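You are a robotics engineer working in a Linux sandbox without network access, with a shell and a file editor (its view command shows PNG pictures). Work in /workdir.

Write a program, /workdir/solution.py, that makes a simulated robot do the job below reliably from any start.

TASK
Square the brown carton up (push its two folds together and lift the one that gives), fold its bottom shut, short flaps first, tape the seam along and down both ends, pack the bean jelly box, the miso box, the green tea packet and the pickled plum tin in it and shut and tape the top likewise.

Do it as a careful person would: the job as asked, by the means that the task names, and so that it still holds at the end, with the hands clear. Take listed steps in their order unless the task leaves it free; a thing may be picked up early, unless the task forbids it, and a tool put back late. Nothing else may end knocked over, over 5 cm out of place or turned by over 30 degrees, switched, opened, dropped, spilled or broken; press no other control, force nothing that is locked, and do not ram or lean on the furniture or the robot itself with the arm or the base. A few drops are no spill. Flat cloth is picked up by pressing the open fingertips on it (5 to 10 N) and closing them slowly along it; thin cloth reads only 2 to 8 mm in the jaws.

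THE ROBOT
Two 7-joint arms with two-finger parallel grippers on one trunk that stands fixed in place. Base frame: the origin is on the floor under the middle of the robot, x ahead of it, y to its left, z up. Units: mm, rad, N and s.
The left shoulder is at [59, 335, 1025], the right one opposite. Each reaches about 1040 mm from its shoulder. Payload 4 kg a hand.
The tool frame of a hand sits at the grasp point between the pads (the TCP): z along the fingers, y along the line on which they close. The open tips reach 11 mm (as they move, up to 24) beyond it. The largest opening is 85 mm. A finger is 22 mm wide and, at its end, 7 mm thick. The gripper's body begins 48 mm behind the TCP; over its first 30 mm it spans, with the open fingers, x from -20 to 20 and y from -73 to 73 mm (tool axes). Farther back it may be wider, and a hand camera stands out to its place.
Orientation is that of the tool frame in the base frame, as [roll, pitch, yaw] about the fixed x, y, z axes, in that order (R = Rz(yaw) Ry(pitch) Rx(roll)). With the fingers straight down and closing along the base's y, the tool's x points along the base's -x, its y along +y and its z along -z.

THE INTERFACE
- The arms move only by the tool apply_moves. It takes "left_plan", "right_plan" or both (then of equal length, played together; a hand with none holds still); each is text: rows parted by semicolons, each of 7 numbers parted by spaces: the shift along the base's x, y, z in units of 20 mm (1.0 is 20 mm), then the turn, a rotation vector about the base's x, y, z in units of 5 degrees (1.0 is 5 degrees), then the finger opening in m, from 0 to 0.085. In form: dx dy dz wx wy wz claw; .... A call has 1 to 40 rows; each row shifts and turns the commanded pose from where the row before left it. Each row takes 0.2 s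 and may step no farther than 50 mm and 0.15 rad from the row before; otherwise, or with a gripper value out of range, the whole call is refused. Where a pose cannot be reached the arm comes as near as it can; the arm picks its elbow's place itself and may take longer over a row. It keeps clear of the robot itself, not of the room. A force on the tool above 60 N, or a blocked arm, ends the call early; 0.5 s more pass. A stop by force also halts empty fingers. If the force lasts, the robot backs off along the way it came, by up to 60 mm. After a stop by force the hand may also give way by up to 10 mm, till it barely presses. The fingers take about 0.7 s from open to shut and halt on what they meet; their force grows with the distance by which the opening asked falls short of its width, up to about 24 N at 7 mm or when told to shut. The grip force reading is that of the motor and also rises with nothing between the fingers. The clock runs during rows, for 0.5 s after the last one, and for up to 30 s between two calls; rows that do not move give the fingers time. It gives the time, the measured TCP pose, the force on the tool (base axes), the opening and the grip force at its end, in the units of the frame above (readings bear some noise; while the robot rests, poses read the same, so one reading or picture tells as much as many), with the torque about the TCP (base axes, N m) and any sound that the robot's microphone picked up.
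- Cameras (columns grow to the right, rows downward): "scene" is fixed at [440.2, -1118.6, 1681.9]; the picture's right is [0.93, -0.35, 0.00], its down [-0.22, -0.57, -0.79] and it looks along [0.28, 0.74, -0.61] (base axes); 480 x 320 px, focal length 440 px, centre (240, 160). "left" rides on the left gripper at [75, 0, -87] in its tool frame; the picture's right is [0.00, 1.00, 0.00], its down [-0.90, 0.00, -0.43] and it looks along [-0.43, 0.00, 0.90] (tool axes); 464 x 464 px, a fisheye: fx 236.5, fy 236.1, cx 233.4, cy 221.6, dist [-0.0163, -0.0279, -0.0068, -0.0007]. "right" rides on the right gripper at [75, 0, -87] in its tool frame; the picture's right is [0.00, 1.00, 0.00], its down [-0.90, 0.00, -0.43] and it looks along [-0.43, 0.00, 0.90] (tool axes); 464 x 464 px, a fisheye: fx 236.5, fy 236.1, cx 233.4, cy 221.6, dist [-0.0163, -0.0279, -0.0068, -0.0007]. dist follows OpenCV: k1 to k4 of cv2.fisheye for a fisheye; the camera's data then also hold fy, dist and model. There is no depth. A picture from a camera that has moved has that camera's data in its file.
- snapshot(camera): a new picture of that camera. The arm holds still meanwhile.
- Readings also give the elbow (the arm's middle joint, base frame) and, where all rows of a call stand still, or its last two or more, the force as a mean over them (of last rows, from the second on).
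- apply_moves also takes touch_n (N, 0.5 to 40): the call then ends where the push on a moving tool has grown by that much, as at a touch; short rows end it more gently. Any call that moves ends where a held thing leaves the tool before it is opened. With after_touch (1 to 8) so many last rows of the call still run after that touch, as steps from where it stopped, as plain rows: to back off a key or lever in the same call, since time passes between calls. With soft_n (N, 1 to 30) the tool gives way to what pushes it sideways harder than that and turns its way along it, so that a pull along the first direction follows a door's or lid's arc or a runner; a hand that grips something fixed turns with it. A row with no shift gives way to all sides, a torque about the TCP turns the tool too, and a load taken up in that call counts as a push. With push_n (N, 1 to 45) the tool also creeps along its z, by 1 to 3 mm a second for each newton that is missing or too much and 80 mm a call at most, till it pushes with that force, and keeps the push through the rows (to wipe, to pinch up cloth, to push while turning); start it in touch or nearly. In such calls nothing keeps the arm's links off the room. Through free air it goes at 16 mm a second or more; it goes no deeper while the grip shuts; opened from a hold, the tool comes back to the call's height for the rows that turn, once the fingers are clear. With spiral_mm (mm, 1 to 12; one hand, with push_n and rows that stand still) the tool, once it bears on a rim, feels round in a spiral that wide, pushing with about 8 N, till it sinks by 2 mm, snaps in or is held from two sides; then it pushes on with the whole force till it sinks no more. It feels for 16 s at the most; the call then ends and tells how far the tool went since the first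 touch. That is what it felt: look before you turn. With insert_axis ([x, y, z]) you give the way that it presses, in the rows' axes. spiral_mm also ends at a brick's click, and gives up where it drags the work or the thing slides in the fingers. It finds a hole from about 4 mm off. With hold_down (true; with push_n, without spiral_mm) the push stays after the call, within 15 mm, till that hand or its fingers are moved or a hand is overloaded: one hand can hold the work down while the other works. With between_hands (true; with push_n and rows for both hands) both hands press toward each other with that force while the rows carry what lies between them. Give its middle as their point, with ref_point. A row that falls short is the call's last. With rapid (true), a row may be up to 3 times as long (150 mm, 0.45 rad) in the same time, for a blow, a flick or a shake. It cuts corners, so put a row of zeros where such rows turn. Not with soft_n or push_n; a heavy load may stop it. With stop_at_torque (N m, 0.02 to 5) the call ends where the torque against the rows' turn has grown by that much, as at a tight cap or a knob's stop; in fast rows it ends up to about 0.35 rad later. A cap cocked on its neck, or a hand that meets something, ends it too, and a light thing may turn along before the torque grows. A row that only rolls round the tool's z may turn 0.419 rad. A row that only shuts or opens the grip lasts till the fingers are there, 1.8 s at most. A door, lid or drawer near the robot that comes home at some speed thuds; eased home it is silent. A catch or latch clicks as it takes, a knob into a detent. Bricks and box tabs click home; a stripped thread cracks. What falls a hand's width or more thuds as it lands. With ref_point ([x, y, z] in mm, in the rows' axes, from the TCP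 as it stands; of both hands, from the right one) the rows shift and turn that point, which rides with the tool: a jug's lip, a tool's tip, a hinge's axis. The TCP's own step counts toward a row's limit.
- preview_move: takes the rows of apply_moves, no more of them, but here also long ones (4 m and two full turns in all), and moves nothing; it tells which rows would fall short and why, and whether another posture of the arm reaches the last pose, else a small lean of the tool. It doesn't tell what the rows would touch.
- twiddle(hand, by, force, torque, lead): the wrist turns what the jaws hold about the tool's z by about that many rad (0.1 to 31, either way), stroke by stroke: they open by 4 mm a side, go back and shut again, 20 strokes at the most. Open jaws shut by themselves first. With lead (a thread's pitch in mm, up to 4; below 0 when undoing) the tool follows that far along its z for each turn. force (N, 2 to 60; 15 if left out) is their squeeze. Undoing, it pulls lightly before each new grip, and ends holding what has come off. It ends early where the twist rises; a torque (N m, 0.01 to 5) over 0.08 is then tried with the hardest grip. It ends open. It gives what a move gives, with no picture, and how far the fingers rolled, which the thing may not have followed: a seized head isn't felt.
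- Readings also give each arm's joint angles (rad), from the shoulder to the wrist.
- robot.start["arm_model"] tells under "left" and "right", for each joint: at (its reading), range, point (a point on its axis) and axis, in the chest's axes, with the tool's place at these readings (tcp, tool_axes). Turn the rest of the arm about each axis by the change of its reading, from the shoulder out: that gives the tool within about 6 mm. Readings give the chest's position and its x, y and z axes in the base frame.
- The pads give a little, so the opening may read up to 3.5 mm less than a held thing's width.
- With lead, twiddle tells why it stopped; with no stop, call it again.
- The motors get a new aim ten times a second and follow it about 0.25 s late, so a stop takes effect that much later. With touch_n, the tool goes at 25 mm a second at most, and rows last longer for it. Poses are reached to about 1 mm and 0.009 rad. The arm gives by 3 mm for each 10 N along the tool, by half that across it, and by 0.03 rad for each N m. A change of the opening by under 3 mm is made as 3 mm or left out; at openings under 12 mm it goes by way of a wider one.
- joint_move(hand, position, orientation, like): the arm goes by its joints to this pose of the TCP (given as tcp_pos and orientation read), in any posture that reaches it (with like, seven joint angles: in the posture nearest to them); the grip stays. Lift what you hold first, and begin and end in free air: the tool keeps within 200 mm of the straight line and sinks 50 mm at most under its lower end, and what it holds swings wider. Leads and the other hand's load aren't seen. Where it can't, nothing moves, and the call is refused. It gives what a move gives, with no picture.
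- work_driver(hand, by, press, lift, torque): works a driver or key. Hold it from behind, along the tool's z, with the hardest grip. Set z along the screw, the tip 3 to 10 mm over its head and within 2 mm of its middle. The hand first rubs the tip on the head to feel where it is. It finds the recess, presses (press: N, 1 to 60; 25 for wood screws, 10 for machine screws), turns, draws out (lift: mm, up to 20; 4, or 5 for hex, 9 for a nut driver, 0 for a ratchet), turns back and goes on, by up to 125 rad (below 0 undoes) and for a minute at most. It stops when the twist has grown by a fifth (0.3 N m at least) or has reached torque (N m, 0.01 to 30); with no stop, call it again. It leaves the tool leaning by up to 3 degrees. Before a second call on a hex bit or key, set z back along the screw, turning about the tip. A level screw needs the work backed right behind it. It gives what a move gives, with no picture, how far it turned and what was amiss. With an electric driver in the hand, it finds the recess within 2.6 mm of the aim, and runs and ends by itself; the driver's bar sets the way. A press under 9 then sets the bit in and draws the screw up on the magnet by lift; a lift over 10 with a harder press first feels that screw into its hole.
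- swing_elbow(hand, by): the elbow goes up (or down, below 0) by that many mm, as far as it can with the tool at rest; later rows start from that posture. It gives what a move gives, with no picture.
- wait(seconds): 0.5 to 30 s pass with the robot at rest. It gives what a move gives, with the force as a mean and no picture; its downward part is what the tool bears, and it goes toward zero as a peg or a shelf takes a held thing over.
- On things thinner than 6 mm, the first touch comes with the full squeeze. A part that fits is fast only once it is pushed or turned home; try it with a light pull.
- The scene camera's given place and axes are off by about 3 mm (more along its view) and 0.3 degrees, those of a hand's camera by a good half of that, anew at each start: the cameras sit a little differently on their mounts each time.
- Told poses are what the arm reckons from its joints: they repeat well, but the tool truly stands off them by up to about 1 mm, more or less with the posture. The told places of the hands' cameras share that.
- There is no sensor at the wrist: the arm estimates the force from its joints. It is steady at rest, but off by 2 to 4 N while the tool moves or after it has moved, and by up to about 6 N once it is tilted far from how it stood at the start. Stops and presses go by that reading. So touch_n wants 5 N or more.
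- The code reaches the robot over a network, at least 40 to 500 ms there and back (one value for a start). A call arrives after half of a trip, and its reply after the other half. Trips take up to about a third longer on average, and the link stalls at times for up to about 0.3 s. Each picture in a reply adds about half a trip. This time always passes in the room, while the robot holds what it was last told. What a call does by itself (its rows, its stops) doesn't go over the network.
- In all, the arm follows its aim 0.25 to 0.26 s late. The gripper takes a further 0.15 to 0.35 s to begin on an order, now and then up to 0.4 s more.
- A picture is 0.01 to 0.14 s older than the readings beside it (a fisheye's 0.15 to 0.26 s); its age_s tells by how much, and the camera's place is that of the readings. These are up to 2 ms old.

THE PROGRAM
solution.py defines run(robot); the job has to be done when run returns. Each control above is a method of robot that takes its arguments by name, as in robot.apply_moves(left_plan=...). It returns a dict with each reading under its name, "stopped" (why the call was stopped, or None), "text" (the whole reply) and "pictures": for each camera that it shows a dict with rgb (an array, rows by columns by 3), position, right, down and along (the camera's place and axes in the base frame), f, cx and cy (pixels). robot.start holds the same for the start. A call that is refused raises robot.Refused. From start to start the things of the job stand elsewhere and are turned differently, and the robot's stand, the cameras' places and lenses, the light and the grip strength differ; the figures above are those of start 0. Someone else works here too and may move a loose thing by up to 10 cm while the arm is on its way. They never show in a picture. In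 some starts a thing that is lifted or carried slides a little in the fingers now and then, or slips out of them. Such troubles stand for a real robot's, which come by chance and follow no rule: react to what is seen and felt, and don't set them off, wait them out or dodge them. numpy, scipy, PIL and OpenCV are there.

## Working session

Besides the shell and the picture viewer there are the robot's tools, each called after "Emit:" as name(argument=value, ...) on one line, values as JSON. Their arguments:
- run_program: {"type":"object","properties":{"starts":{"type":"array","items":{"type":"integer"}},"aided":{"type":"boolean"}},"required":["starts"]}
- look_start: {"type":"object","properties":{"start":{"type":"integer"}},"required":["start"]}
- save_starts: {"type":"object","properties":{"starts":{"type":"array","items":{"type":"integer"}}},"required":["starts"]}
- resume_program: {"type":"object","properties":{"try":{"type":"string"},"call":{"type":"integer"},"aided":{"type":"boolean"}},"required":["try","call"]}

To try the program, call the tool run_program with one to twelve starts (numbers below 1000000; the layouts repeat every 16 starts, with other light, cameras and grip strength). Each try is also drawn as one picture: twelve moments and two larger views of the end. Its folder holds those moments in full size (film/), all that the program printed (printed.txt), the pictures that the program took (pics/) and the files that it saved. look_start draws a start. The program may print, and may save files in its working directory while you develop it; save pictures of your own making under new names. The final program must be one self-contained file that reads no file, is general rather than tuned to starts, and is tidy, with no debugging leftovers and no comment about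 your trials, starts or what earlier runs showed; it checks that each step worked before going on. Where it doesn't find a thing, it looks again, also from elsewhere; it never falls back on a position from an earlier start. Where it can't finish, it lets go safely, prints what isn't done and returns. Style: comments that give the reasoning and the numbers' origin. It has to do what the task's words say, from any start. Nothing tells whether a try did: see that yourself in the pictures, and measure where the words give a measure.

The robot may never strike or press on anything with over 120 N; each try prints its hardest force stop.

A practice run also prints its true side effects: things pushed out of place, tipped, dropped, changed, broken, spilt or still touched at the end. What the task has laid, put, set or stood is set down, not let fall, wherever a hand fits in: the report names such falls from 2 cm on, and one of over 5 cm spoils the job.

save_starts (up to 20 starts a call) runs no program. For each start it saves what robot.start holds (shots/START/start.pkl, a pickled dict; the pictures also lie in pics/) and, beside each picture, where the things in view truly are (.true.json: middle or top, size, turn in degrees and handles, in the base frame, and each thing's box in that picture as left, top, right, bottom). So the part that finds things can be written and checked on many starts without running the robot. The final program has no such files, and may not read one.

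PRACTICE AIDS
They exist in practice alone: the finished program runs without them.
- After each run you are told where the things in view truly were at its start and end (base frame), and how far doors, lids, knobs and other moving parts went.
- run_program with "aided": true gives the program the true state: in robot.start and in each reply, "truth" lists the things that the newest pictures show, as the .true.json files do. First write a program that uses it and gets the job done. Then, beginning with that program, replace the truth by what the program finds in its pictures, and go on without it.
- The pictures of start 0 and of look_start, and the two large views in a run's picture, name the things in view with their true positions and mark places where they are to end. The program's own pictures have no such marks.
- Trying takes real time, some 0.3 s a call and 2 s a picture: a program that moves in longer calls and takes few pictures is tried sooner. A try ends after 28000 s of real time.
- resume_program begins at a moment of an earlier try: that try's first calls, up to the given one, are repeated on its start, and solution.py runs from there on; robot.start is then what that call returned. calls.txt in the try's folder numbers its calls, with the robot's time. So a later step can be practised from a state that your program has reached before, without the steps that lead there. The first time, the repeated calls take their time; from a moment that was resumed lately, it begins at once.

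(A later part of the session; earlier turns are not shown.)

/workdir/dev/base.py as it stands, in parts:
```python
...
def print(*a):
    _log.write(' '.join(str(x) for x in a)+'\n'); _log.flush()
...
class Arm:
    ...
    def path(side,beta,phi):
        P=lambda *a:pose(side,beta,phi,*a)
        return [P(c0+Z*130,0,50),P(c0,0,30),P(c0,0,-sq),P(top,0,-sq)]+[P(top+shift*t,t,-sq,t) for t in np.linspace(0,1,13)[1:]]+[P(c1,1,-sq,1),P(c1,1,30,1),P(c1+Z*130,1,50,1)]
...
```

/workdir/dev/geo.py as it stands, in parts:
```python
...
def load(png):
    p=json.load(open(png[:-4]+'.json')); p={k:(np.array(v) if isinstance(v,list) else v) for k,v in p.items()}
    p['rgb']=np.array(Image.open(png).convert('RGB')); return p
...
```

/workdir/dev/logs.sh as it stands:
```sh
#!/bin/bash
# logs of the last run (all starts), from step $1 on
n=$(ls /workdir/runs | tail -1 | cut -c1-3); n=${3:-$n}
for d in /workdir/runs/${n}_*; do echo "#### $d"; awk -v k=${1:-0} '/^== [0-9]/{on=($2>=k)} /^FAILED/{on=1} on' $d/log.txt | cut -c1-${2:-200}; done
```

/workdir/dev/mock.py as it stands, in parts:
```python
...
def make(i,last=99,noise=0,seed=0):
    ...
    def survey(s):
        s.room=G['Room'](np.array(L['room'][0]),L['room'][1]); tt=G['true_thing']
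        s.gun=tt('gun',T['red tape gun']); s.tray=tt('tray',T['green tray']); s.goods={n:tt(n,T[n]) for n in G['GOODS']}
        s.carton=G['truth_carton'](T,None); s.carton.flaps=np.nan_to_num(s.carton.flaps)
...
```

Emit:
run_program(starts=[0,2,3,10,13], aided=true)

```text
start 0: the program ran to its end; ended at 406 s after 154 calls; force stops 0; side effects: carton on the floor; picture: runs/042_start0/film.png
truly, at the start (base frame, mm): bean jelly box middle [735.0, 153.0, 758.0], turned -95.0 degrees; brown carton inside top [680.0, -75.0, 818.0], turned -108.0 degrees; miso box middle [661.0, 199.0, 764.0], turned -95.0 degrees; green tea packet middle [580.0, 206.0, 762.0], turned -95.0 degrees; pickled plum tin middle [609.0, 107.0, 765.0], turned -95.0 degrees; green tray middle [654.0, 160.0, 747.0], turned -95.0 degrees; brown carton back bottom flap middle [592.0, -204.0, 751.0], turned to 0.0 degrees (shut 90.0, open 0.0); brown carton left bottom flap middle [652.0, -29.0, 748.0], turned to 0.0 degrees (shut 90.0, open 0.0); brown carton front bottom flap middle [638.0, -61.0, 742.0], turned to 0.0 degrees (shut 90.0, open 0.0); brown carton back wall middle [677.0, -231.0, 751.0], turned to 178.0 degrees (shut 90.0, open 0.0); brown carton right wall middle [666.0, -265.0, 744.0], turned to 2.0 degrees (shut 90.0, open 0.0); brown carton left wall middle [733.0, -55.0, 748.0], turned to 2.0 degrees (shut 90.0, open 0.0)
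truly, at the end (base frame, mm): brown carton middle [413.0, -120.0, 114.0], turned 109.0 degrees; bean jelly box middle [735.0, 153.0, 758.0], turned -95.0 degrees; miso box middle [661.0, 199.0, 764.0], turned -95.0 degrees; green tea packet middle [580.0, 206.0, 762.0], turned -95.0 degrees; pickled plum tin middle [609.0, 107.0, 765.0], turned -95.0 degrees; red tape gun middle [713.0, -488.0, 769.0], turned 15.0 degrees; yellow t-shirt middle [885.0, -708.0, 772.0], its own corners (two of the hem, then the upper outer ends) [[879.0, -629.0, 741.0], [888.0, -702.0, 741.0], [786.0, -757.0, 741.0], [961.0, -654.0, 741.0]], the middle of its top edge [861.0, -792.0, 745.0], 20% lying open; green tray middle [654.0, 160.0, 747.0], turned -95.0 degrees
truly, parts that move: brown carton back bottom flap turns from 90 (shut) to 0 (open) degrees: 0 at the start, -1.5 to 0 on the way, -1.4 at the end; brown carton left bottom flap turns from 90 (shut) to 0 (open) degrees: 0 at the start, 0 to 92 on the way, 51.2 at the end; brown carton front bottom flap turns from 90 (shut) to 0 (open) degrees: 0 at the start, -15.9 to 0.8 on the way, -3.3 at the end; brown carton back wall turns from 90 (shut) to 0 (open) degrees: 178 at the start, 45 to 178 on the way, 89.7 at the end; brown carton right wall turns from 90 (shut) to 0 (open) degrees: 2 at the start, 2 to 135 on the way, 90.3 at the end; brown carton left wall turns from 90 (shut) to 0 (open) degrees: 2 at the start, 2 to 135 on the way, 90.3 at the end; brown carton left top flap turns from 90 (shut) to 0 (open) degrees: 0 at the start, 0 to 0 on the way, -0 at the end; brown carton front top flap turns from 90 (shut) to 0 (open) degrees: 0 at the start, -1.5 to 4.8 on the way, 0.3 at the end

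start 2: the program ran to its end; ended at 230 s after 80 calls; force stops 0; side effects: carton right bottom is still touched; carton front bottom is still touched; picture: runs/042_start2/film.png
truly, at the start (base frame, mm): brown carton middle [657.0, -136.0, 742.0], turned -104.0 degrees; bean jelly box middle [627.0, 266.0, 758.0], turned 3.0 degrees; brown carton inside top [614.0, -125.0, 818.0], turned -104.0 degrees; miso box middle [591.0, 186.0, 764.0], turned 3.0 degrees; green tea packet middle [595.0, 104.0, 762.0], turned 3.0 degrees; pickled plum tin middle [689.0, 147.0, 765.0], turned 3.0 degrees; green tray middle [631.0, 184.0, 747.0], turned 3.0 degrees; brown carton back bottom flap middle [535.0, -260.0, 751.0], turned to 0.0 degrees (shut 90.0, open 0.0); brown carton front bottom flap middle [571.0, -114.0, 742.0], turned to 0.0 degrees (shut 90.0, open 0.0); brown carton left bottom flap middle [583.0, -81.0, 748.0], turned to 0.0 degrees (shut 90.0, open 0.0); brown carton back wall middle [622.0, -281.0, 751.0], turned to 178.0 degrees (shut 90.0, open 0.0); brown carton left wall middle [666.0, -101.0, 748.0], turned to 2.0 degrees (shut 90.0, open 0.0); brown carton back top flap middle [708.0, -302.0, 751.0], turned to 0.0 degrees (shut 90.0, open 0.0)
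truly, at the end (base frame, mm): brown carton middle [513.0, -142.0, 867.0], turned -15.0 degrees; bean jelly box middle [627.0, 266.0, 758.0], turned 3.0 degrees; brown carton inside top [533.0, -68.0, 911.0], turned -15.0 degrees; miso box middle [591.0, 186.0, 764.0], turned 3.0 degrees; pickled plum tin middle [689.0, 147.0, 765.0], turned 3.0 degrees; brown carton right wall middle [645.0, -97.0, 866.0], turned to 87.0 degrees (shut 90.0, open 0.0); brown carton right bottom flap middle [613.0, -88.0, 894.0], turned to 120.4 degrees (shut 90.0, open 0.0); brown carton left bottom flap middle [453.0, -47.0, 942.0], turned to 41.2 degrees (shut 90.0, open 0.0); brown carton back bottom flap middle [560.0, 5.0, 955.0], turned to -1.2 degrees (shut 90.0, open 0.0); brown carton right top flap middle [644.0, -98.0, 781.0], turned to 0.0 degrees (shut 90.0, open 0.0); brown carton back wall middle [560.0, 5.0, 867.0], turned to 93.0 degrees (shut 90.0, open 0.0); brown carton front bottom flap middle [511.0, -149.0, 955.0], turned to -11.4 degrees (shut 90.0, open 0.0); brown carton left wall middle [429.0, -40.0, 867.0], turned to 87.0 degrees (shut 90.0, open 0.0); brown carton back top flap middle [559.0, 3.0, 778.0], turned to 2.1 degrees (shut 90.0, open 0.0); brown carton front top flap middle [513.0, -142.0, 778.0], turned to 0.3 degrees (shut 90.0, open 0.0); brown carton left top flap middle [428.0, -40.0, 782.0], turned to -0.0 degrees (shut 90.0, open 0.0)
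truly, parts that move: brown carton back bottom flap turns from 90 (shut) to 0 (open) degrees: 0 at the start, -1.3 to 0 on the way, -1.2 at the end; brown carton front bottom flap turns from 90 (shut) to 0 (open) degrees: 0 at the start, -16.8 to 0.1 on the way, -11.4 at the end; brown carton left bottom flap turns from 90 (shut) to 0 (open) degrees: 0 at the start, 0 to 91.5 on the way, 41.2 at the end; brown carton back wall turns from 90 (shut) to 0 (open) degrees: 178 at the start, 45 to 178 on the way, 93 at the end; brown carton left wall turns from 90 (shut) to 0 (open) degrees: 2 at the start, 2 to 135 on the way, 87 at the end; brown carton back top flap turns from 90 (shut) to 0 (open) degrees: 0 at the start, -0.5 to 5.3 on the way, 2.1 at the end; brown carton left top flap turns from 90 (shut) to 0 (open) degrees: 0 at the start, 0 to 0 on the way, -0 at the end; brown carton right top flap turns from 90 (shut) to 0 (open) degrees: -0 at the start, -0 to -0 on the way, 0 at the end

start 3: the program ran to its end; ended at 113 s after 34 calls; force stops 0; side effects: none; picture: runs/042_start3/film.png
truly, at the start (base frame, mm): brown carton middle [414.0, -622.0, 742.0], turned -150.0 degrees; bean jelly box middle [642.0, -309.0, 758.0], turned -26.0 degrees; brown carton inside top [391.0, -584.0, 818.0], turned -150.0 degrees; miso box middle [572.0, -361.0, 764.0], turned -26.0 degrees; green tea packet middle [535.0, -435.0, 762.0], turned -26.0 degrees; pickled plum tin middle [638.0, -443.0, 765.0], turned -26.0 degrees; brown carton left wall middle [444.0, -604.0, 748.0], turned to 2.0 degrees (shut 90.0, open 0.0); brown carton left top flap middle [487.0, -678.0, 748.0], turned to 0.0 degrees (shut 90.0, open 0.0); brown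 carton front top flap middle [459.0, -699.0, 742.0], turned to 0.0 degrees (shut 90.0, open 0.0); brown carton left bottom flap middle [401.0, -531.0, 748.0], turned to 0.0 degrees (shut 90.0, open 0.0); brown carton front bottom flap middle [369.0, -545.0, 742.0], turned to 0.0 degrees (shut 90.0, open 0.0); brown carton back wall middle [284.0, -698.0, 751.0], turned to 178.0 degrees (shut 90.0, open 0.0); brown carton back top flap middle [329.0, -775.0, 751.0], turned to 0.0 degrees (shut 90.0, open 0.0); brown carton back bottom flap middle [240.0, -621.0, 751.0], turned to 0.0 degrees (shut 90.0, open 0.0); brown carton right wall middle [254.0, -716.0, 744.0], turned to 2.0 degrees (shut 90.0, open 0.0); brown carton right top flap middle [297.0, -789.0, 744.0], turned to -0.0 degrees (shut 90.0, open 0.0)
truly, at the end (base frame, mm): bean jelly box middle [642.0, -309.0, 758.0], turned -26.0 degrees; brown carton inside top [346.0, -505.0, 818.0], turned -149.0 degrees; miso box middle [572.0, -361.0, 764.0], turned -26.0 degrees; green tea packet middle [535.0, -435.0, 762.0], turned -26.0 degrees; pickled plum tin middle [638.0, -443.0, 765.0], turned -26.0 degrees; brown carton back top flap middle [285.0, -696.0, 751.0], turned to 0.5 degrees (shut 90.0, open 0.0); brown carton front top flap middle [414.0, -620.0, 742.0], turned to -0.0 degrees (shut 90.0, open 0.0); brown carton left top flap middle [442.0, -599.0, 748.0], turned to 0.0 degrees (shut 90.0, open 0.0); brown carton right top flap middle [253.0, -711.0, 744.0], turned to -0.1 degrees (shut 90.0, open 0.0); brown carton back wall middle [240.0, -620.0, 751.0], turned to 178.0 degrees (shut 90.0, open 0.0); brown carton left wall middle [399.0, -526.0, 748.0], turned to 2.0 degrees (shut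 90.0, open 0.0); brown carton right wall middle [209.0, -638.0, 744.0], turned to 2.0 degrees (shut 90.0, open 0.0); brown carton left bottom flap middle [356.0, -453.0, 748.0], turned to 0.0 degrees (shut 90.0, open 0.0); brown carton front bottom flap middle [323.0, -467.0, 742.0], turned to 0.0 degrees (shut 90.0, open 0.0); brown carton back bottom flap middle [194.0, -543.0, 751.0], turned to 0.0 degrees (shut 90.0, open 0.0); brown carton right bottom flap middle [166.0, -565.0, 744.0], turned to -0.0 degrees (shut 90.0, open 0.0)
truly, parts that move: brown carton left wall turns from 90 (shut) to 0 (open) degrees: 2 at the start, 2 to 2 on the way, 2 at the end; brown carton left top flap turns from 90 (shut) to 0 (open) degrees: 0 at the start, 0 to 0 on the way, 0 at the end; brown carton front top flap turns from 90 (shut) to 0 (open) degrees: 0 at the start, 0 to 0 on the way, -0 at the end; brown carton left bottom flap turns from 90 (shut) to 0 (open) degrees: 0 at the start, 0 to 0 on the way, 0 at the end; brown carton front bottom flap turns from 90 (shut) to 0 (open) degrees: 0 at the start, 0 to 0 on the way, 0 at the end; brown carton back wall turns from 90 (shut) to 0 (open) degrees: 178 at the start, 178 to 178 on the way, 178 at the end; brown carton back top flap turns from 90 (shut) to 0 (open) degrees: 0 at the start, 0 to 0.5 on the way, 0.5 at the end; brown carton back bottom flap turns from 90 (shut) to 0 (open) degrees: 0 at the start, 0 to 0 on the way, 0 at the end

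start 10: the program ran to its end; ended at 228 s after 64 calls; force stops 0; side effects: carton left bottom is still touched; carton back bottom is still touched; carton right bottom is still touched; picture: runs/042_start10/film.png
truly, at the start (base frame, mm): brown carton middle [541.0, 355.0, 742.0], turned -28.0 degrees; bean jelly box middle [436.0, 598.0, 758.0], turned -46.0 degrees; brown carton inside top [520.0, 316.0, 818.0], turned -28.0 degrees; miso box middle [352.0, 573.0, 764.0], turned -46.0 degrees; green tea packet middle [293.0, 516.0, 762.0], turned -46.0 degrees; pickled plum tin middle [388.0, 473.0, 765.0], turned -46.0 degrees; tea towel middle [504.0, 763.0, 757.0], its own corners [[440.0, 880.0, 741.0], [486.0, 794.0, 741.0], [492.0, 620.0, 741.0], [617.0, 796.0, 741.0]], 30% lying open; green tray middle [377.0, 541.0, 747.0], turned -46.0 degrees; brown carton left top flap middle [549.0, 447.0, 748.0], turned to 0.0 degrees (shut 90.0, open 0.0); brown carton front top flap middle [582.0, 434.0, 742.0], turned to 0.0 degrees (shut 90.0, open 0.0); brown carton left wall middle [509.0, 372.0, 748.0], turned to 2.0 degrees (shut 90.0, open 0.0); brown carton front bottom flap middle [499.0, 277.0, 742.0], turned to 0.0 degrees (shut 90.0, open 0.0); brown carton left bottom flap middle [470.0, 296.0, 748.0], turned to 0.0 degrees (shut 90.0, open 0.0); brown carton back bottom flap middle [632.0, 207.0, 751.0], turned to 0.0 degrees (shut 90.0, open 0.0)
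truly, at the end (base frame, mm): brown carton middle [507.0, 113.0, 860.0], turned -46.0 degrees; bean jelly box middle [436.0, 598.0, 758.0], turned -46.0 degrees; brown carton inside top [561.0, 166.0, 908.0], turned -46.0 degrees; miso box middle [352.0, 573.0, 764.0], turned -46.0 degrees; green tea packet middle [293.0, 516.0, 762.0], turned -46.0 degrees; pickled plum tin middle [388.0, 473.0, 765.0], turned -46.0 degrees; brown carton left bottom flap middle [510.0, 217.0, 905.0], turned to 97.8 degrees (shut 90.0, open 0.0); brown carton right bottom flap middle [615.0, 112.0, 905.0], turned to 97.1 degrees (shut 90.0, open 0.0); brown carton front bottom flap middle [504.0, 110.0, 948.0], turned to -1.3 degrees (shut 90.0, open 0.0); brown carton back bottom flap middle [612.0, 210.0, 954.0], turned to 10.4 degrees (shut 90.0, open 0.0); brown carton back wall middle [620.0, 217.0, 866.0], turned to 91.7 degrees (shut 90.0, open 0.0); brown carton left wall middle [486.0, 246.0, 863.0], turned to 88.3 degrees (shut 90.0, open 0.0); brown carton right wall middle [642.0, 85.0, 863.0], turned to 88.3 degrees (shut 90.0, open 0.0); brown carton front top flap middle [510.0, 116.0, 771.0], turned to 0.2 degrees (shut 90.0, open 0.0); brown carton back top flap middle [623.0, 221.0, 778.0], turned to -0.8 degrees (shut 90.0, open 0.0); brown carton left top flap middle [488.0, 248.0, 778.0], turned to 0.1 degrees (shut 90.0, open 0.0)
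truly, parts that move: brown carton left top flap turns from 90 (shut) to 0 (open) degrees: 0 at the start, -8 to 0.9 on the way, 0.1 at the end; brown carton front top flap turns from 90 (shut) to 0 (open) degrees: 0 at the start, 0 to 0.2 on the way, 0.2 at the end; brown carton left wall turns from 90 (shut) to 0 (open) degrees: 2 at the start, 2 to 135 on the way, 88.3 at the end; brown carton front bottom flap turns from 90 (shut) to 0 (open) degrees: 0 at the start, -13.2 to 1.4 on the way, -1.3 at the end; brown carton left bottom flap turns from 90 (shut) to 0 (open) degrees: 0 at the start, 0 to 101.5 on the way, 97.8 at the end; brown carton back bottom flap turns from 90 (shut) to 0 (open) degrees: 0 at the start, 0 to 10.4 on the way, 10.4 at the end; brown carton back top flap turns from 90 (shut) to 0 (open) degrees: 0 at the start, -0.8 to 3.6 on the way, -0.8 at the end; brown carton back wall turns from 90 (shut) to 0 (open) degrees: 178 at the start, 45 to 178 on the way, 91.7 at the end

start 13: the program ran to its end; ended at 250 s after 77 calls; force stops 0; side effects: carton left bottom is still touched; carton right bottom is still touched; carton front bottom is still touched; picture: runs/042_start13/film.png
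truly, at the start (base frame, mm): bean jelly box middle [489.0, 560.0, 758.0], turned -45.0 degrees; brown carton inside top [594.0, 304.0, 818.0], turned -45.0 degrees; miso box middle [406.0, 533.0, 764.0], turned -45.0 degrees; green tea packet middle [348.0, 475.0, 762.0], turned -45.0 degrees; pickled plum tin middle [443.0, 434.0, 765.0], turned -45.0 degrees; green tray middle [431.0, 502.0, 747.0], turned -45.0 degrees; brown carton left wall middle [601.0, 361.0, 748.0], turned to 2.0 degrees (shut 90.0, open 0.0); brown carton left top flap middle [661.0, 421.0, 748.0], turned to 0.0 degrees (shut 90.0, open 0.0); brown carton left bottom flap middle [541.0, 301.0, 748.0], turned to 0.0 degrees (shut 90.0, open 0.0); tea towel middle [539.0, 727.0, 757.0], its own corners [[476.0, 845.0, 741.0], [522.0, 759.0, 741.0], [527.0, 585.0, 741.0], [652.0, 761.0, 741.0]], 30% lying open; brown carton front top flap middle [689.0, 399.0, 742.0], turned to 0.0 degrees (shut 90.0, open 0.0); brown carton front bottom flap middle [563.0, 273.0, 742.0], turned to 0.0 degrees (shut 90.0, open 0.0)
truly, at the end (base frame, mm): brown carton middle [567.0, 146.0, 862.0], turned -45.0 degrees; bean jelly box middle [489.0, 560.0, 758.0], turned -45.0 degrees; miso box middle [406.0, 533.0, 764.0], turned -45.0 degrees; green tea packet middle [348.0, 475.0, 762.0], turned -45.0 degrees; pickled plum tin middle [443.0, 434.0, 765.0], turned -45.0 degrees; brown carton front bottom flap middle [576.0, 155.0, 949.0], turned to 22.7 degrees (shut 90.0, open 0.0); brown carton left bottom flap middle [568.0, 252.0, 902.0], turned to 104.6 degrees (shut 90.0, open 0.0); brown carton right bottom flap middle [674.0, 147.0, 902.0], turned to 103.6 degrees (shut 90.0, open 0.0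); brown carton back wall middle [676.0, 254.0, 866.0], turned to 90.5 degrees (shut 90.0, open 0.0); brown carton left wall middle [543.0, 279.0, 864.0], turned to 89.5 degrees (shut 90.0, open 0.0); brown carton back bottom flap middle [675.0, 253.0, 955.0], turned to -1.4 degrees (shut 90.0, open 0.0); brown carton right wall middle [701.0, 121.0, 864.0], turned to 89.5 degrees (shut 90.0, open 0.0); brown carton front top flap middle [567.0, 146.0, 774.0], turned to -3.7 degrees (shut 90.0, open 0.0); brown carton back top flap middle [677.0, 254.0, 778.0], turned to 3.1 degrees (shut 90.0, open 0.0); brown carton right top flap middle [703.0, 123.0, 779.0], turned to 0.1 degrees (shut 90.0, open 0.0); red tape gun middle [922.0, 88.0, 769.0], turned 45.0 degrees
truly, parts that move: brown carton left wall turns from 90 (shut) to 0 (open) degrees: 2 at the start, 2 to 135 on the way, 89.5 at the end; brown carton left top flap turns from 90 (shut) to 0 (open) degrees: 0 at the start, 0 to 1.5 on the way, 1.1 at the end; brown carton left bottom flap turns from 90 (shut) to 0 (open) degrees: 0 at the start, 0 to 106 on the way, 104.6 at the end; brown carton front top flap turns from 90 (shut) to 0 (open) degrees: 0 at the start, -3.7 to 0.3 on the way, -3.7 at the end; brown carton front bottom flap turns from 90 (shut) to 0 (open) degrees: 0 at the start, -0.4 to 22.7 on the way, 22.7 at the end; brown carton right bottom flap turns from 90 (shut) to 0 (open) degrees: -0 at the start, -0 to 106.3 on the way, 103.6 at the end; brown carton back bottom flap turns from 90 (shut) to 0 (open) degrees: 0 at the start, -1.5 to 0 on the way, -1.4 at the end; brown carton right wall turns from 90 (shut) to 0 (open) degrees: 2 at the start, 2 to 135 on the way, 89.5 at the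 end
```

```bash
cd /workdir && dev/logs.sh 2 190
```

```text
#### /workdir/runs/042_start0
== 2 bring the carton within reach  call 5  t=6
 plan square the carton =0.58 0.31>0.58>0.58 14s ['l az105 ln38', 'r az-108 ln41']
      why: 0.58 l raise19 [ 87  12 -91] s6 ; 0.99 r raise17 [-7 21 18] s19
== 3 square the carton  call 5  t=6
 plan square the carton =0.75 0.31>0.58>0.58>0.69 0.63>0.75>0.75>0.75 59s ['l az104 ln37', 'r az-109 ln41']
   18    68 down      L e[0 0 1] F[-1  0  1] g0 R e[ 0 -1  0] F[-2  1 -1] g37 
   19    69 low       L e[0 0 0] F[-2  0  2] g0 R e[0 0 0] F[-2 -1 -1] g37 
   20    72 squeeze   L e[ 5 13  1] F[ 3 12  0] g0 R e[ -2 -10   0] F[ -7 -12   0] g40 
   21    77 crack     L e[ 5 12  0] F[ 4 12 -1] g0 R e[ -2 -11  -1] F[ -5 -12   0] g40 
   22    85 raise     L e[0 2 0] F[-2  1 -3] g0 R e[1 0 8] F[-2 -3  9] g38 
      ## lewa=95.1 off [-26  72   1] [ 0 -1  0]
   24    88 let go    L e[-1  1  0] F[-2  0  0] g0 R e[1 0 7] F[-2 -2  9] g38 
   26    93 beyond    L e[0 0 0] F[-2  1  0] g0 R e[ 1 -4  9] F[-5 -7 13] g37 stopped in row 10 (right hand): the held thing left the tool
   28   113 back      L e[0 0 0] F[-2  1  0] g0 R e[ 0 -1  3] F[-2  0  4] g36 
      ## lewa=93.5 off [-38  72   1] [0 0 0]
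   carton off by [-0.8 -5.4  0.3] 0.3 deg lewa=91.1
== 4 stand the carton bottom up  call 32  t=116
 plan turn the carton =0.98 0.98 1s ['r az-126 ln51', 'l az96 ln41']
   REFUSED joint_move it found no way there; nothing moved right [-0.28, 0.45, -0.18, 1.34, -0.94, 1.29, 0.78] [-0.21, 0.74, -0.14, 1.56, -1.8, 1.52, 1.12]
   REFUSED joint_move it found no way there; nothing moved right [-0.38, 0.78, -0.43, 1.55, -1.68, 1.36, 1.15] [-0.18, 1.03, -0.15, 1.78, -2.65, 1.72, 1.45]
   47   142 take      R e[-1 -5  0] F[-5 -6  0] g60 L e[3 7 1] F[0 7 1] g0 
   48   148 turn      R e[ 1 -7  1] F[  0 -10  -2] g60 L e[ 1  7 -1] F[-2  9  0] g0 
   49   152 set       R e[0 1 1] F[-2  1 -1] g60 L e[0 0 0] F[-1 -1  1] g0 
   carton off by [-4.1 -0.7 -0.3] 2.0 deg lewa=87.4
== 5 put it in place  call 52  t=153
 plan move the carton =1.00 1.00 1s ['r az122 ln4']
   64   177 drag+set  R e[0 1 1] F[-1 -1  1] g4 
   carton off by [ 3.5 -3.   0. ] 0.3 deg lewa=83.6
== 6 shut the bottom  call 68  t=180
 plan fold the short flaps =1.00 1.00 3s ['r az-134 ln14', 'l az143 ln47']
   79   210 first     R e[ 7 -5 21] F[ 4 -6 23] g0 L e[-2  1  0] F[-8  4  0] g0 
   80   213 hook      R e[ 3  2 19] F[ 2 -1 20] g63 L e[-3 -1  0] F[-7  3  0] g0 
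   81   215 shift     R e[ 3  2 15] F[ 1  0 15] g63 L e[-2  0  0] F[-8 -1 -1] g0 
   82   220 second    R e[1 0 5] F[0 0 6] g63 L e[2 0 2] F[-2 -1  4] g0 
      ## lebofl=92 ribofl=68.4 lewa=91.2 frbofl=-3.3 babofl=-1.5 frtofl=4.8 off [-16 -13   0] [ 0  0 12]
   84   226 span      R e[-1 -1  1] F[-2  1  0] g85 L e[1 0 0] F[-3  1  0] g0 
   86   232 cross     R e[0 0 0] F[-1  1  0] g85 L e[0 0 0] F[-2  0 -1] g0 heard: thud
      ##  
 plan fold a long flap =0.81 0.72>0.79>0.81 8s ['l az84 ln65', 'r az-134 ln3']
   carton not seen
   96   258 bend      L e[ 0 -1  0] F[-2  1  0] g0 R e[0 0 0] F[-2  0  0] g85 
      ##  
   98   262 give way  L e[0 0 0] F[-4  1  1] g0 R e[0 0 1] F[-2  0  0] g85 
   99   265 half      L e[ 0 -1  0] F[-2  1  2] g0 R e[0 0 1] F[-2  0  0] g85 
      ##  
  101   267 make way  L e[ 0 -1  0] F[-3  1  2] g0 R e[-1  0  1] F[-1  0  0] g85 
  102   270 fold      L e[0 0 0] F[-2  1  2] g0 R e[-1  0  1] F[-1  0  0] g85 
  103   270 press     L e[ 0 -1  0] F[-4  1  2] g0 R e[-1  0  1] F[-1  0  0] g85 
      ##  
  105   274 withdraw  L e[ 0 -1  0] F[-3  1  2] g0 R e[-1  0  1] F[ 0  1 -1] g85 
 plan fold a long flap =1.00 1.00 1s ['r az-143 ln36']
   carton not seen
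  113   288 fold+pres R e[1 0 0] F[-4  0  0] g0 
      ##  
  115   291 spread+ho L e[0 0 0] F[-1  0  2] g62 
      ##  
== 7 take the tape gun  call 117  t=294
 plan tape the seam =0.90 0.90 4s ['r az-140 ln60', 'l az87 ln65']
 plan take the tape gun =1.00 1.00 1s ['r az-165 ln30']
  123   310 on        R e[0 0 0] F[-1  1  0] g50 
  125   316 up        R e[ 0 -1  0] F[-3  0 -6] g22 
   grip: gun centre in tool [ 41.4 -16.8  32.4] expected [ 41.6 -18.   24. ] yaw/tilt 15.0 11 gap 22.0
   pivoted by -8.1
== 8 tape the bottom  call 126  t=316
 plan tape the seam =0.91 0.91 4s ['r az-144 ln52', 'l az87 ln65']
   grip: gun centre in tool [ 40.1 -17.4  32.4] expected [ 37.8 -18.   29.6] yaw/tilt 118.0 93 gap 22.0
  135   346 stick+on  R e[ 0 -1  0] F[-1 -1 -5] g22 L e[0 0 0] F[-2  1  1] g62 
  136   348 make way  R e[-1  0  0] F[-1  1 -4] g22 L e[-1  0 -1] F[-3  1  0] g0 
  137   350 brace     R e[-1  0  0] F[-1  1 -4] g22 L e[ 0  0 -1] F[-3 -1  2] g0 
  139   364 along+off R e[-1 -1  0] F[-2  1 -4] g22 L e[ 0  0 -1] F[-3  1  2] g0 
      joints of right off plan by 1.54 [1.43, 0.41, 0.3, 2.22, -1.21, -0.8, -1.66] [2.12, 1.3, 1.84, 2.23, -1.89, 0.59, -1.37]
  140   368 cut       R e[-1 -1  0] F[-2  0 -4] g22 L e[ 0  0 -1] F[-3  1  2] g0 
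      joints of right off plan by 1.51 [1.44, 0.52, 0.26, 2.24, -1.18, -0.86, -1.81] [2.12, 1.4, 1.78, 2.25, -2.01, 0.6, -1.37]
      joints of right off plan by 1.71 [1.31, 0.07, 0.29, 2.02, -1.85, -0.5, -1.02] [2.14, 0.84, 1.99, 2.03, -1.39, 0.71, -1.74]
  142   374 let go    R e[-2  0  0] F[-1  1 -3] g22 L e[ 0  0 -1] F[-2  0  1] g0 
      joints of right off plan by 1.71 [1.31, 0.07, 0.29, 2.02, -1.85, -0.5, -1.02] [2.14, 0.84, 1.99, 2.03, -1.39, 0.71, -1.74]
== 9 put the tape gun back  call 142  t=374
   grip: gun centre in tool [ 40.6 -18.1  33.1] expected [ 37.8 -18.   29.6] yaw/tilt -38.0 93 gap 22.0
 plan put the tape gun back =1.00 1.00 1s ['r az-165 ln38']
== END call 154 t=406 heard: thud
#### /workdir/runs/042_start10
== 2 bring the carton within reach  call 8  t=15
 plan square the carton =0.44 room:right>0.34>0.34>0.34>0.34 reach:right>room:right 0.15>0.44>0.44>0.44 46s ['l az144 ln33', 'r az-91 ln63']
      why: 0.44 r raise17 [-7 21  7] s19 ; 0.53 r ease beyond37[ 0.4  1.1 -0.7  1.3 -0.7  0.2  1.1] ; 0.54 l ease let go33[-1.   0.1 -0.3  2.2 -0.7  0.9 -1.4]
== 3 square the carton  call 8  t=15
 plan square the carton =0.44 room:right>0.34>0.34>0.34>0.34 reach:right>room:right 0.15>0.44>0.44>0.44 32s ['l az144 ln33', 'r az-91 ln63']
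      why: 0.44 r raise17 [-7 21  7] s19 ; 0.53 r ease beyond37[ 0.4  1.1 -0.7  1.3 -0.7  0.2  1.1] ; 0.54 l ease let go33[-1.   0.1 -0.3  2.2 -0.7  0.9 -1.4]
   14    56 down      L e[0 0 0] F[1 1 0] g0 R e[0 0 0] F[1 0 0] g36 
   15    58 low       L e[0 0 0] F[0 1 1] g0 R e[0 0 0] F[0 0 0] g36 
   16    60 squeeze   L e[-6  3  0] F[-13   8   6] g0 R e[ 13 -11   2] F[12 -6  0] g38 
   17    66 crack     L e[-4  1 -1] F[-10   5   5] g0 R e[ 15 -10   5] F[12 -7  1] g38 
   18    75 raise     L e[ 0  0 -1] F[0 1 0] g0 R e[0 3 6] F[0 2 6] g36 
      ## lewa=101.7 frbofl=1.4 off [47 77 -4] [0 0 3]
   20    78 let go    L e[0 0 1] F[0 0 0] g0 R e[0 3 5] F[0 1 5] g36 
      joints of left off plan by 0.30 [-0.76, 0.07, -0.03, 2.22, -0.76, 0.88, -1.4] [-1.04, 0.08, -0.33, 2.21, -0.74, 0.86, -1.42]
   21    82 beyond    L e[0 0 1] F[0 0 0] g0 R e[ 4 -1  8] F[ 2 -3 10] g36 
      joints of left off plan by 0.30 [-0.76, 0.07, -0.03, 2.22, -0.77, 0.88, -1.39] [-1.04, 0.08, -0.33, 2.21, -0.74, 0.86, -1.42]
   23   103 back      L e[0 0 1] F[0 0 0] g0 R e[0 1 2] F[0 1 4] g36 
      joints of left off plan by 0.30 [-0.76, 0.07, -0.03, 2.22, -0.77, 0.88, -1.39] [-1.04, 0.08, -0.33, 2.21, -0.74, 0.86, -1.42]
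      ## lewa=91.9 frbofl=1.2 off [36 72 -5] [0 0 0]
      joints of left off plan by 0.30 [-0.76, 0.07, -0.03, 2.22, -0.77, 0.88, -1.39] [-1.04, 0.08, -0.33, 2.21, -0.74, 0.86, -1.42]
   carton off by [-4.2 -6.   0. ] 1.2 deg lewa=90.9 frbofl=1.3
== 4 stand the carton bottom up  call 27  t=106
 plan turn the carton =0.72 0.40>0.58>0.62>0.72 2s ['l az92 ln52', 'r az-95 ln79']
   34   122 take      L e[-4  1 -1] F[-6  4  1] g61 R e[ 6 -5  1] F[ 7 -4  0] g0 
   35   130 turn      L e[-2  3 -1] F[-9  7  2] g61 R e[ 5 -5 -1] F[ 5 -4 -1] g0 
   36   132 set       L e[ 0  1 -1] F[-1  4  3] g61 R e[0 0 0] F[0 0 0] g0 
   carton off by [ 0.4 -4.1 -2.2] 2.5 deg lewa=97 frbofl=1.3
== 5 put it in place  call 39  t=135
== 6 shut the bottom  call 39  t=135
 plan fold the short flaps =0.97 -2.06 -0.51>0.33>0.55>0.97 21s ['l az-133 ln1', 'r az-85 ln53']
   56   203 first     L e[ 1  1 16] F[-3  6 28] g0 R e[ 5 -9  0] F[  4 -10   0] g0 
   57   206 hook      L e[ 0 -1  3] F[ 1 -1  5] g60 R e[0 0 0] F[ 0 -1 -1] g0 
   58   208 shift     L e[ 0 -1  2] F[ 1 -1  5] g60 R e[0 0 0] F[-1  0 -1] g0 
   59   212 second    L e[0 0 2] F[0 0 3] g59 R e[-3  3  4] F[-2  1  4] g0 
      ## lebofl=101.5 ribofl=87.5 lewa=88 frbofl=-1.5 ritofl=1.1 batofl=1.5 off [-3  1  0] [ 0  0 -4]
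   61   219 span      L e[ 0 -2  3] F[ 1 -1  4] g86 R e[-1  1  1] F[0 1 2] g0 
   63   227 cross     L e[ 3  2 12] F[ 1  5 20] g85 R e[-1  0  0] F[ 0  0 -1] g0 
      ## lebofl=97.8 ribofl=97 frbofl=-1.3 babofl=10.4 lewa=88.3 off [ -2 -47   0] [ 1  0 -2]
FAILED 6 shut the bottom Trouble('DEV: carton went astray') 
#### /workdir/runs/042_start13
== 2 bring the carton within reach  call 9  t=18
 plan square the carton =0.44 0.44>0.44>0.44>0.44 0.30>0.30>0.30>0.30 0.44>0.44>0.44>0.44 57s ['l az135 ln37', 'r az-102 ln58']
      why: 0.44 r raise17 [-7 21  7] s19 ; 0.58 r reach raise18 ; 0.69 l raise15 [-7 -3 19] s13
== 3 square the carton  call 9  t=18
 plan square the carton =0.44 0.44>0.44>0.44>0.44 0.30>0.30>0.30>0.30 0.44>0.44>0.44>0.44 34s ['l az135 ln37', 'r az-102 ln58']
      why: 0.44 r raise17 [-7 21  7] s19 ; 0.58 r reach raise18 ; 0.69 l raise15 [-7 -3 19] s13
   15    58 down      L e[-1  0  0] F[0 1 0] g0 R e[0 0 0] F[0 0 0] g36 
   16    59 low       L e[-1  0  0] F[ 2 -1  0] g0 R e[0 0 0] F[ 0 -1  1] g36 
   17    62 squeeze   L e[-6  7  0] F[-11   9   4] g0 R e[ 11 -11   2] F[ 8 -9  1] g38 
   18    67 crack     L e[-2  4  0] F[-5  5  3] g0 R e[ 8 -8  4] F[ 5 -6  3] g37 
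   19    75 raise     L e[0 0 0] F[0 2 0] g0 R e[1 1 8] F[1 1 7] g37 
      ## lewa=101.7 off [58 78 -2] [0 0 3]
   21    79 let go    L e[ 0 -1  1] F[2 1 0] g0 R e[0 1 7] F[1 1 5] g37 
   22    83 beyond    L e[ 0 -1  0] F[2 1 0] g0 R e[ 4 -3  9] F[ 2 -3  8] g36 
   24   103 back      L e[ 0 -1  0] F[2 1 0] g0 R e[ 0 -2  3] F[ 0 -1  4] g37 
      ## lewa=92.6 off [45 72 -4] [ 0 -1  0]
   carton off by [-2.1 -7.4  0. ] 2.0 deg lewa=90.6
== 4 stand the carton bottom up  call 28  t=106
 plan turn the carton =1.00 1.00 1s ['l az113 ln44', 'r az-105 ln78']
   36   123 take      L e[-3  4 -1] F[-3  9  3] g60 R e[ 6 -7  1] F[ 5 -3  0] g0 
   37   130 turn      L e[-2  3 -1] F[-4  7  0] g60 R e[ 6 -7  0] F[ 8 -4  0] g0 
   38   132 set       L e[0 0 0] F[2 1 2] g60 R e[-1  0  0] F[ 0  1 -2] g0 
   carton off by [-1.9 -2.7 -2.4] 2.1 deg lewa=93.4
== 5 put it in place  call 41  t=134
== 6 shut the bottom  call 41  t=134
 plan fold the short flaps =0.99 -1.86 room:right>0.99 9s ['l az46 ln7', 'r az-89 ln66']
   55   180 first     L e[ 1 -1  2] F[-1  2  3] g0 R e[ 1 -1  0] F[ 3 -2  0] g0 
   56   183 hook      L e[0 0 2] F[1 1 4] g58 R e[ 0  0 -1] F[1 0 0] g0 
   57   185 shift     L e[0 0 2] F[1 1 4] g58 R e[0 1 0] F[ 2  0 -1] g0 
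   58   190 second    L e[0 0 1] F[0 0 2] g59 R e[-3  4  8] F[-1  3  6] g0 
      ## lebofl=103.8 ribofl=85.8 lewa=92.4 letofl=1.3 ritofl=3.1 off [-5 -1  0] [0 0 3]
   60   197 span      L e[ 1 -1  2] F[ 1 -1  3] g85 R e[-2  2  3] F[0 4 2] g0 
   62   203 cross     L e[2 0 3] F[0 0 5] g85 R e[-1  0  0] F[1 2 0] g0 
      ## lebofl=105.5 ribofl=105.8 babofl=-1.5 lewa=90 letofl=1.1 off [ -6 -13   3] [3 0 2]
 plan fold a long flap =0.81 -0.18>-0.18>0.81 11s ['r az-126 ln59', 'l az46 ln1']
   carton off by [-8.8 -9.8  2.8] 3.9 deg lebofl=106 ribofl=106.3 babofl=-1.5 lewa=89.9
 plan fold a long flap =0.73 0.45>0.57>0.70>0.73 14s ['r az-126 ln61', 'l az-131 ln7']
   73   243 bend      R e[ 0 -2 -2] F[-4 -5  2] g0 L e[3 2 2] F[4 3 4] g86 
      ## frbofl=21.8 lebofl=102.4 ribofl=102.5 lewa=87.6 babofl=-1.4 off [ 3  8 -3] [-3  0  1]
   75   247 give way  R e[0 0 0] F[-2  0  0] g0 L e[0 0 3] F[ 1 -1  4] g85 
   76   250 half      R e[-2  1  5] F[-8 -2  6] g0 L e[2 1 2] F[4 1 2] g85 
      ## frbofl=22.7 lebofl=104.6 ribofl=103.6 lewa=89.5 babofl=-1.4 frtofl=-3.7 batofl=3.1 off [ 5 32 -6] [-3  0 -3]
FAILED 6 shut the bottom Trouble('DEV: carton went astray') 
#### /workdir/runs/042_start2
== 2 bring the carton within reach  call 5  t=7
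 plan square the carton =0.74 0.74 3s ['l az98 ln34', 'r az-108 ln41']
== 3 square the carton  call 5  t=7
 plan square the carton =0.75 0.74>0.74>0.74>0.75 38s ['l az91 ln33', 'r az-103 ln41']
   18    64 down      L e[0 0 0] F[ 0  0 -1] g0 R e[ 0  0 -1] F[-1  1 -1] g36 
   19    65 low       L e[0 0 0] F[0 0 0] g0 R e[0 0 0] F[ 0 -1  0] g36 
   20    68 squeeze   L e[ 6 12  0] F[ 4 13  1] g0 R e[ -3 -11   0] F[ -6 -12   2] g39 
   21    73 crack     L e[5 9 0] F[ 4 10  0] g0 R e[-2 -8  1] F[-1 -8  1] g38 
   22    81 raise     L e[0 1 0] F[-1  4 -3] g0 R e[1 2 8] F[-1 -2 12] g40 
      ## lewa=98.4 off [69 77  2] [ 0 -1  3]
   24    85 let go    L e[0 0 0] F[-1  2  0] g0 R e[1 2 7] F[-1 -1 11] g38 
   26    90 beyond    L e[0 0 0] F[0 2 0] g0 R e[ 1 -3  9] F[-4 -4 12] g37 stopped in row 14 (right hand): the held thing left the tool
   29   112 back      L e[0 0 0] F[0 2 0] g0 R e[0 0 3] F[-3  0  5] g37 stopped in row 3 (right hand): the held thing left the tool
      ## lewa=93.3 off [55 72  1] [0 0 0]
   carton off by [-0.4 -5.8 -0. ] 0.2 deg lewa=91.5
== 4 stand the carton bottom up  call 33  t=115
 plan turn the carton =0.95 0.69>0.95 3s ['r az-130 ln47', 'l az89 ln36']
   42   136 take      R e[ 0 -6  0] F[ -5 -12   0] g60 L e[4 7 0] F[ 0 12  0] g0 
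   43   143 turn      R e[ 2 -8 -2] F[  3 -10  -2] g60 L e[ 2  7 -2] F[-3 11 -1] g0 
   44   146 set       R e[0 0 0] F[ 0 -1  0] g60 L e[0 0 0] F[-1  1  0] g0 
   carton off by [-4.5  0.7 -0.4] 1.8 deg lewa=87.9
== 5 put it in place  call 47  t=148
 plan move the carton =1.00 1.00 1s ['r az124 ln4']
   57   171 drag+set  R e[0 0 0] F[-1  0  1] g4 
   carton off by [ 3.1 -3.2  0. ] 0.2 deg lewa=84.7
== 6 shut the bottom  call 61  t=174
 plan fold the short flaps =1.00 1.00 5s ['r az-134 ln14', 'l az142 ln47']
   72   206 first     R e[ 7 -4 21] F[ 3 -6 24] g0 L e[-2  1  0] F[-4  6  0] g0 
   73   209 hook      R e[1 3 9] F[ 2  0 10] g63 L e[-1  0  0] F[-2  2  0] g0 
   74   211 shift     R e[0 3 6] F[1 0 9] g64 L e[0 0 0] F[-2  1 -1] g0 
   75   216 second    R e[0 0 3] F[ 0 -2  5] g64 L e[ 2 -1  4] F[ 1 -1  4] g0 
      ## lebofl=91.5 ribofl=76.3 lewa=88.2 frbofl=-5.8 off [  5 -15   0] [ 0  0 15]
   77   223 span      R e[-1  0  3] F[ 0 -1  4] g86 L e[0 0 0] F[0 0 0] g0 
   78   227 leave     R e[-2  0  3] F[-1 -2  5] g85 L e[0 0 0] F[ 0  1 -1] g0 
   79   230 cross     R e[-2  2  7] F[-2 -2 11] g86 L e[0 0 0] F[ 0  1 -1] g0 
      ## ribofl=120 lebofl=41.2 babofl=-1.2 frbofl=-11.4 lewa=87.1 batofl=2.1 off [-99 -20   0] [ 0  0 30]
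FAILED 6 shut the bottom Trouble('DEV: carton went astray') 
#### /workdir/runs/042_start3
== 2 bring the carton within reach  call 10  t=17
 PLAN FAIL square the carton ['room:left>room:left', 'room:left>room:left', 'room:left>room:left']
      why: left reach 36 down4 4 b[ -7 -40 -45] s30 low5 0 b[ -7 -55 -63] s30 ; right reach 1558
      why: left reach 28 down4 2 b[ -7 -40 -45] s30 low5 0 b[ -7 -55 -63] s30 ; right reach 1473
      why: left reach 34 down4 3 b[ -7 -40 -45] s30 low5 0 b[ -7 -55 -63] s30 ; right reach 1621
 PLAN FAIL square the carton ['room:left>room:left', 'room:left>room:left', 'room:left>room:left']
      why: left reach 280 down4 102 b[  7 -25 -27] s30 low5 7 b[  7 -25 -27] s28 raise21 1 b[ 87  12 -91] s30 raise23 0 b[-42 -15 -93] s14 ; right reach 1668
      why: left reach 276 down4 99 b[  7 -25 -27] s30 low5 7 b[  7 -25 -27] s28 raise19 4 b[ 7  3 19] s13 raise23 0 b[-42 -15 -93] s14 ; right reach 1586
      why: left reach 276 down4 99 b[  7 -25 -27] s30 low5 7 b[  7 -25 -27] s28 raise18 3 b[ -7  25 -27] s28 raise20 1 b[ 87  12 -91] s14 raise21 0 b[ 87  12 -91] s14 ; right reach 1709
 plan square the carton =0.30 room:left>room:left room:left>0.17>0.17>0.17>0.30 room:left>room:left 19s ['l az86 ln53', 'r az-151 ln41']
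      why: 0.30 l low5 [  7 -25 -27] s28 ; 0.98 l reach start0 ; 1.00 r raise17 [  7 -21  18] s19
 plan slide the carton =1.00 1.00 0s ['r az-59 ln0']
   no route [-0.93, 0.4, 0.41, 1.44, -0.09, 1.15, -1.95] [-1.19, 0.91, -0.61, 1.19, 0.51, 1.2, -0.46]
   30   106 down      R e[0 0 1] F[-2 -1 -1] g80 
   31   110 push      R e[0 0 0] F[ 0 -1 -2] g80 
== 3 square the carton  call 34  t=112
 PLAN FAIL square the carton ['room:left>room:left', 'room:left>0.17>0.17>0.17>0.29', 'room:left>room:left']
      why: left reach 479 down4 220 b[ -7  25 -27] s30 low5 35 b[ -7  25 -27] s28 raise21 6 b[-42 -15 -93] s30 raise22 3 b[-42 -15 -93] s14 raise23 0 b[-42 -15 -93] s14 ; right reach 1705
      why: 0.29 l low5 [ 7 -3  8] s28 ; 1.00 r raise17 [ 7 21 18] s19 ; 1.00 l reach start0
      why: left reach 476 down4 219 b[ -7  25 -27] s30 low5 35 b[ -7  25 -27] s28 raise21 3 b[ -7  25 -27] s28 raise22 0 b[ 87  12 -91] s14 ; right reach 1716
FAILED 3 square the carton Trouble('no way to square the carton (too little room)') 
```

```bash
cd /workdir
python3 - <<'E'
import json,numpy as np
for i in range(16):
    L=json.load(open(f'dev/layouts/{i}.json')); T=L['T']; c=np.array(L['room'][0]); y=np.radians(L['room'][1]); d=np.array([np.cos(y),np.sin(y),0]); l=np.array([-np.sin(y),np.cos(y),0])
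    f=lambda p:'(%4.0f,%5.0f)'%((np.array(p)-c)@d,(np.array(p)-c)@l)
    w=lambda a,p=180:(a+p/2)%p-p/2
    k=T['brown carton inside top']; 
    print(i,'yaw %3.0f'%L['room'][1],'carton',f(k['centre']),'%3.0f'%w(k['yaw']-L['room'][1]+90),'tray',f(T['green tray']['centre']),'%3.0f'%w(T['green tray']['yaw']-L['room'][1]),'gun',f(T['red tape gun']['centre']),'%4.0f'%w(T['red tape gun']['yaw']-L['room'][1],360),'Ls',f([59,335,0]),'Rs',f([59,-335,0]))
T=json.load(open('dev/layouts/1.json'))['T']
for n in T:
    if 'flap' in n or 'wall' in n: print(n,T[n].get('size'))
E
sed -n '/^def plan_short_flaps/,/def state/p' tmp/70_pinch.py | tail -12; grep -n "lewa" runs/038_start1/log.txt | head -12 | cut -c1-170
```

```text
    """
    helper, other_wall = OTHER[holder], (wall + 2) % 4
    across, out = carton.axes[:, 1], carton.axes[:, 0] * (2 - wall)
    mine, theirs = plan.some(18, 26) * SIDE[holder], plan.some(-50, 25) * SIDE[helper]
    sideways, pitch, finger = plan.some(-8, 24), plan.some(-22, 15), plan.any(-1, 1)
    upright = turn(np.cross(Z, across), sideways * SIDE[holder]) @ frame(-Z, out * col(finger))
    helper_tool = aim(bearing(-out) + plan.some(-65, 65), plan.some(25, 75), plan.some(-180, 180))
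    radius, grasp = plan.some(45, 60), 52.0
    hook, slack = grasp + CARD + 3, 6.0     # the carton slides by the hook's 3 mm of play, and the arm gives as much
    plan.cost = {holder: np.maximum(-pitch, 0) / 200 + np.abs(sideways) / 300, helper: (60 - radius) / 150}

    def state(first, second, moved=0.0):
9:      ## ribofl=94.8 lebofl=94.3 lewa=87.6 frtofl=1.4 off [4 9 0] [0 0 3]
11:      ## ribofl=107.1 lebofl=105 lewa=87.6 frtofl=1.3 off [4 9 0] [0 0 3]
13:   carton off by [ 4.4  8.  -0. ] 2.6 deg ribofl=107.8 lebofl=105.6 lewa=87.6 frtofl=1.3
17:      ## ribofl=107.6 lebofl=105.7 babofl=33.2 lewa=87.5 frtofl=1.4 off [ 0 -1  0] [0 0 0]
21:      ## ribofl=107.6 lebofl=105.6 babofl=26.5 lewa=87.5 frtofl=1.4 off [ 0 -1  0] [0 0 0]
24:      ## babofl=90.9 lebofl=105.6 ribofl=107.6 lewa=88.1 frtofl=3.2 off [-1 -2  0] [0 0 0]
26:   carton off by [-2.6 -3.   0. ] 0.0 deg babofl=90.3 lebofl=90 ribofl=90 lewa=88 frtofl=3.7
29:      ## babofl=90.3 frbofl=90.3 ribofl=90 lebofl=90 lewa=88 frtofl=1.4 batofl=2 off [1 3 0] [0 0 0]
31:      ## lebofl=90 frbofl=90.3 ribofl=90 babofl=90.3 lewa=88 batofl=3.1 off [0 5 0] [0 0 0]
32:      ## lebofl=90 babofl=90.3 frbofl=90.3 lewa=88 ribofl=90 batofl=1.7 frtofl=1.7 off [0 3 0] [0 0 0]
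38:      ## lebofl=90 babofl=90.3 frbofl=90.3 lewa=88 ribofl=90 batofl=1.6 frtofl=1.6 off [1 3 0] [0 0 0]
48:      ## lebofl=90 babofl=90.3 frbofl=90.3 lewa=88.4 ribofl=90 batofl=1.5 frtofl=1.6 off [0 3 0] [0 0 0]Traceback (most recent call last):
  File "<stdin>", line 6, in <module>
KeyError: 'brown carton inside top'
```

```bash
cd /workdir && cat > dev/lay.py <<'E'
import json,numpy as np,sys; sys.path.insert(0,'dev'); import mock
for i in range(16):
    G,r=mock.make(i); j=G['Job'](r); j.survey(); R=j.room
    f=lambda p:'(%4.0f,%5.0f)'%((np.array(p)-R.corner)@R.deep,(np.array(p)-R.corner)@R.leftward)
    w=lambda v,p=180:G['wrap'](G['bearing'](v)-R.yaw,p); k=j.carton
    print('%2d'%i,'yaw %3.0f'%R.yaw,'carton',f(k.centre),'%3.0f'%w(k.axes[:,2]),'tray',f(j.tray.centre),'%3.0f'%w(j.tray.axes[:,0]),'gun',f(j.gun.centre),'%4.0f'%w(j.gun.axes[:,0],360),'Ls',f([59,335,0]),'Rs',f([59,-335,0]))
T=json.load(open('dev/layouts/1.json'))['T']
for n in T:
    if 'flap' in n: print(n,T[n].get('size'))
E
python3 dev/lay.py
```

```text
 0 yaw   0 carton ( 208, -644) -18 tray ( 163, -324)  85 gun ( 213, -973)   15 Ls (-432, -149) Rs (-432, -819)
 1 yaw   0 carton ( 158, -663) -13 tray ( 162, -278) -12 gun ( 196, -949)    5 Ls (-432, -150) Rs (-432, -820)
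 2 yaw  -1 carton ( 151, -699) -13 tray ( 135, -307)   4 gun ( 205, -981)   -2 Ls (-439, -166) Rs (-427, -836)
 3 yaw -45 carton ( 169, -654) -14 tray ( 155, -277)  19 gun ( 209, -993)    5 Ls (-740, -156) Rs (-266, -629)
 4 yaw  -1 carton ( 165, -691)  -3 tray ( 166, -325) -90 gun ( 224,-1019)   -7 Ls (-436, -262) Rs (-424, -932)
 5 yaw  -1 carton ( 212, -643)   9 tray ( 151, -335) -90 gun ( 242, -956)  -13 Ls (-434, -165) Rs (-423, -835)
 6 yaw  -1 carton ( 166, -658)  -9 tray ( 151, -345)  89 gun ( 203, -942)   -3 Ls (-439, -165) Rs (-427, -835)
 7 yaw  -1 carton ( 188, -680)   1 tray ( 147, -315) -79 gun ( 219, -981)   -4 Ls (-442, -176) Rs (-430, -846)
 8 yaw -45 carton ( 182, -638) -23 tray ( 164, -262) -12 gun ( 220, -926)   -7 Ls (-687, -173) Rs (-213, -647)
 9 yaw   0 carton ( 193, -706)   5 tray ( 162, -360) -89 gun ( 212, -969)  -22 Ls (-428, -159) Rs (-428, -829)
10 yaw  44 carton ( 168, -629)  18 tray ( 156, -311) -90 gun ( 215, -924)    2 Ls (-216, -238) Rs (-681, -720)
11 yaw  45 carton ( 193, -673)  -8 tray ( 160, -335)  88 gun ( 196, -967)   -8 Ls (-259, -240) Rs (-733, -714)
12 yaw -45 carton ( 192, -697) -26 tray ( 153, -320)  87 gun ( 219, -980)   -9 Ls (-691, -163) Rs (-217, -637)
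13 yaw  43 carton ( 194, -674)   2 tray ( 162, -345) -88 gun ( 233, -978)    6 Ls (-224, -214) Rs (-681, -704)
14 yaw   0 carton ( 188, -679)  -3 tray ( 163, -344)  86 gun ( 224, -926)   -3 Ls (-433, -155) Rs (-433, -825)
15 yaw  -1 carton ( 213, -717)  -5 tray ( 156, -370) -89 gun ( 224, -992)   -3 Ls (-441, -185) Rs (-429, -855)
brown carton back bottom flap None
brown carton front bottom flap None
brown carton left bottom flap None
brown carton back top flap None
```

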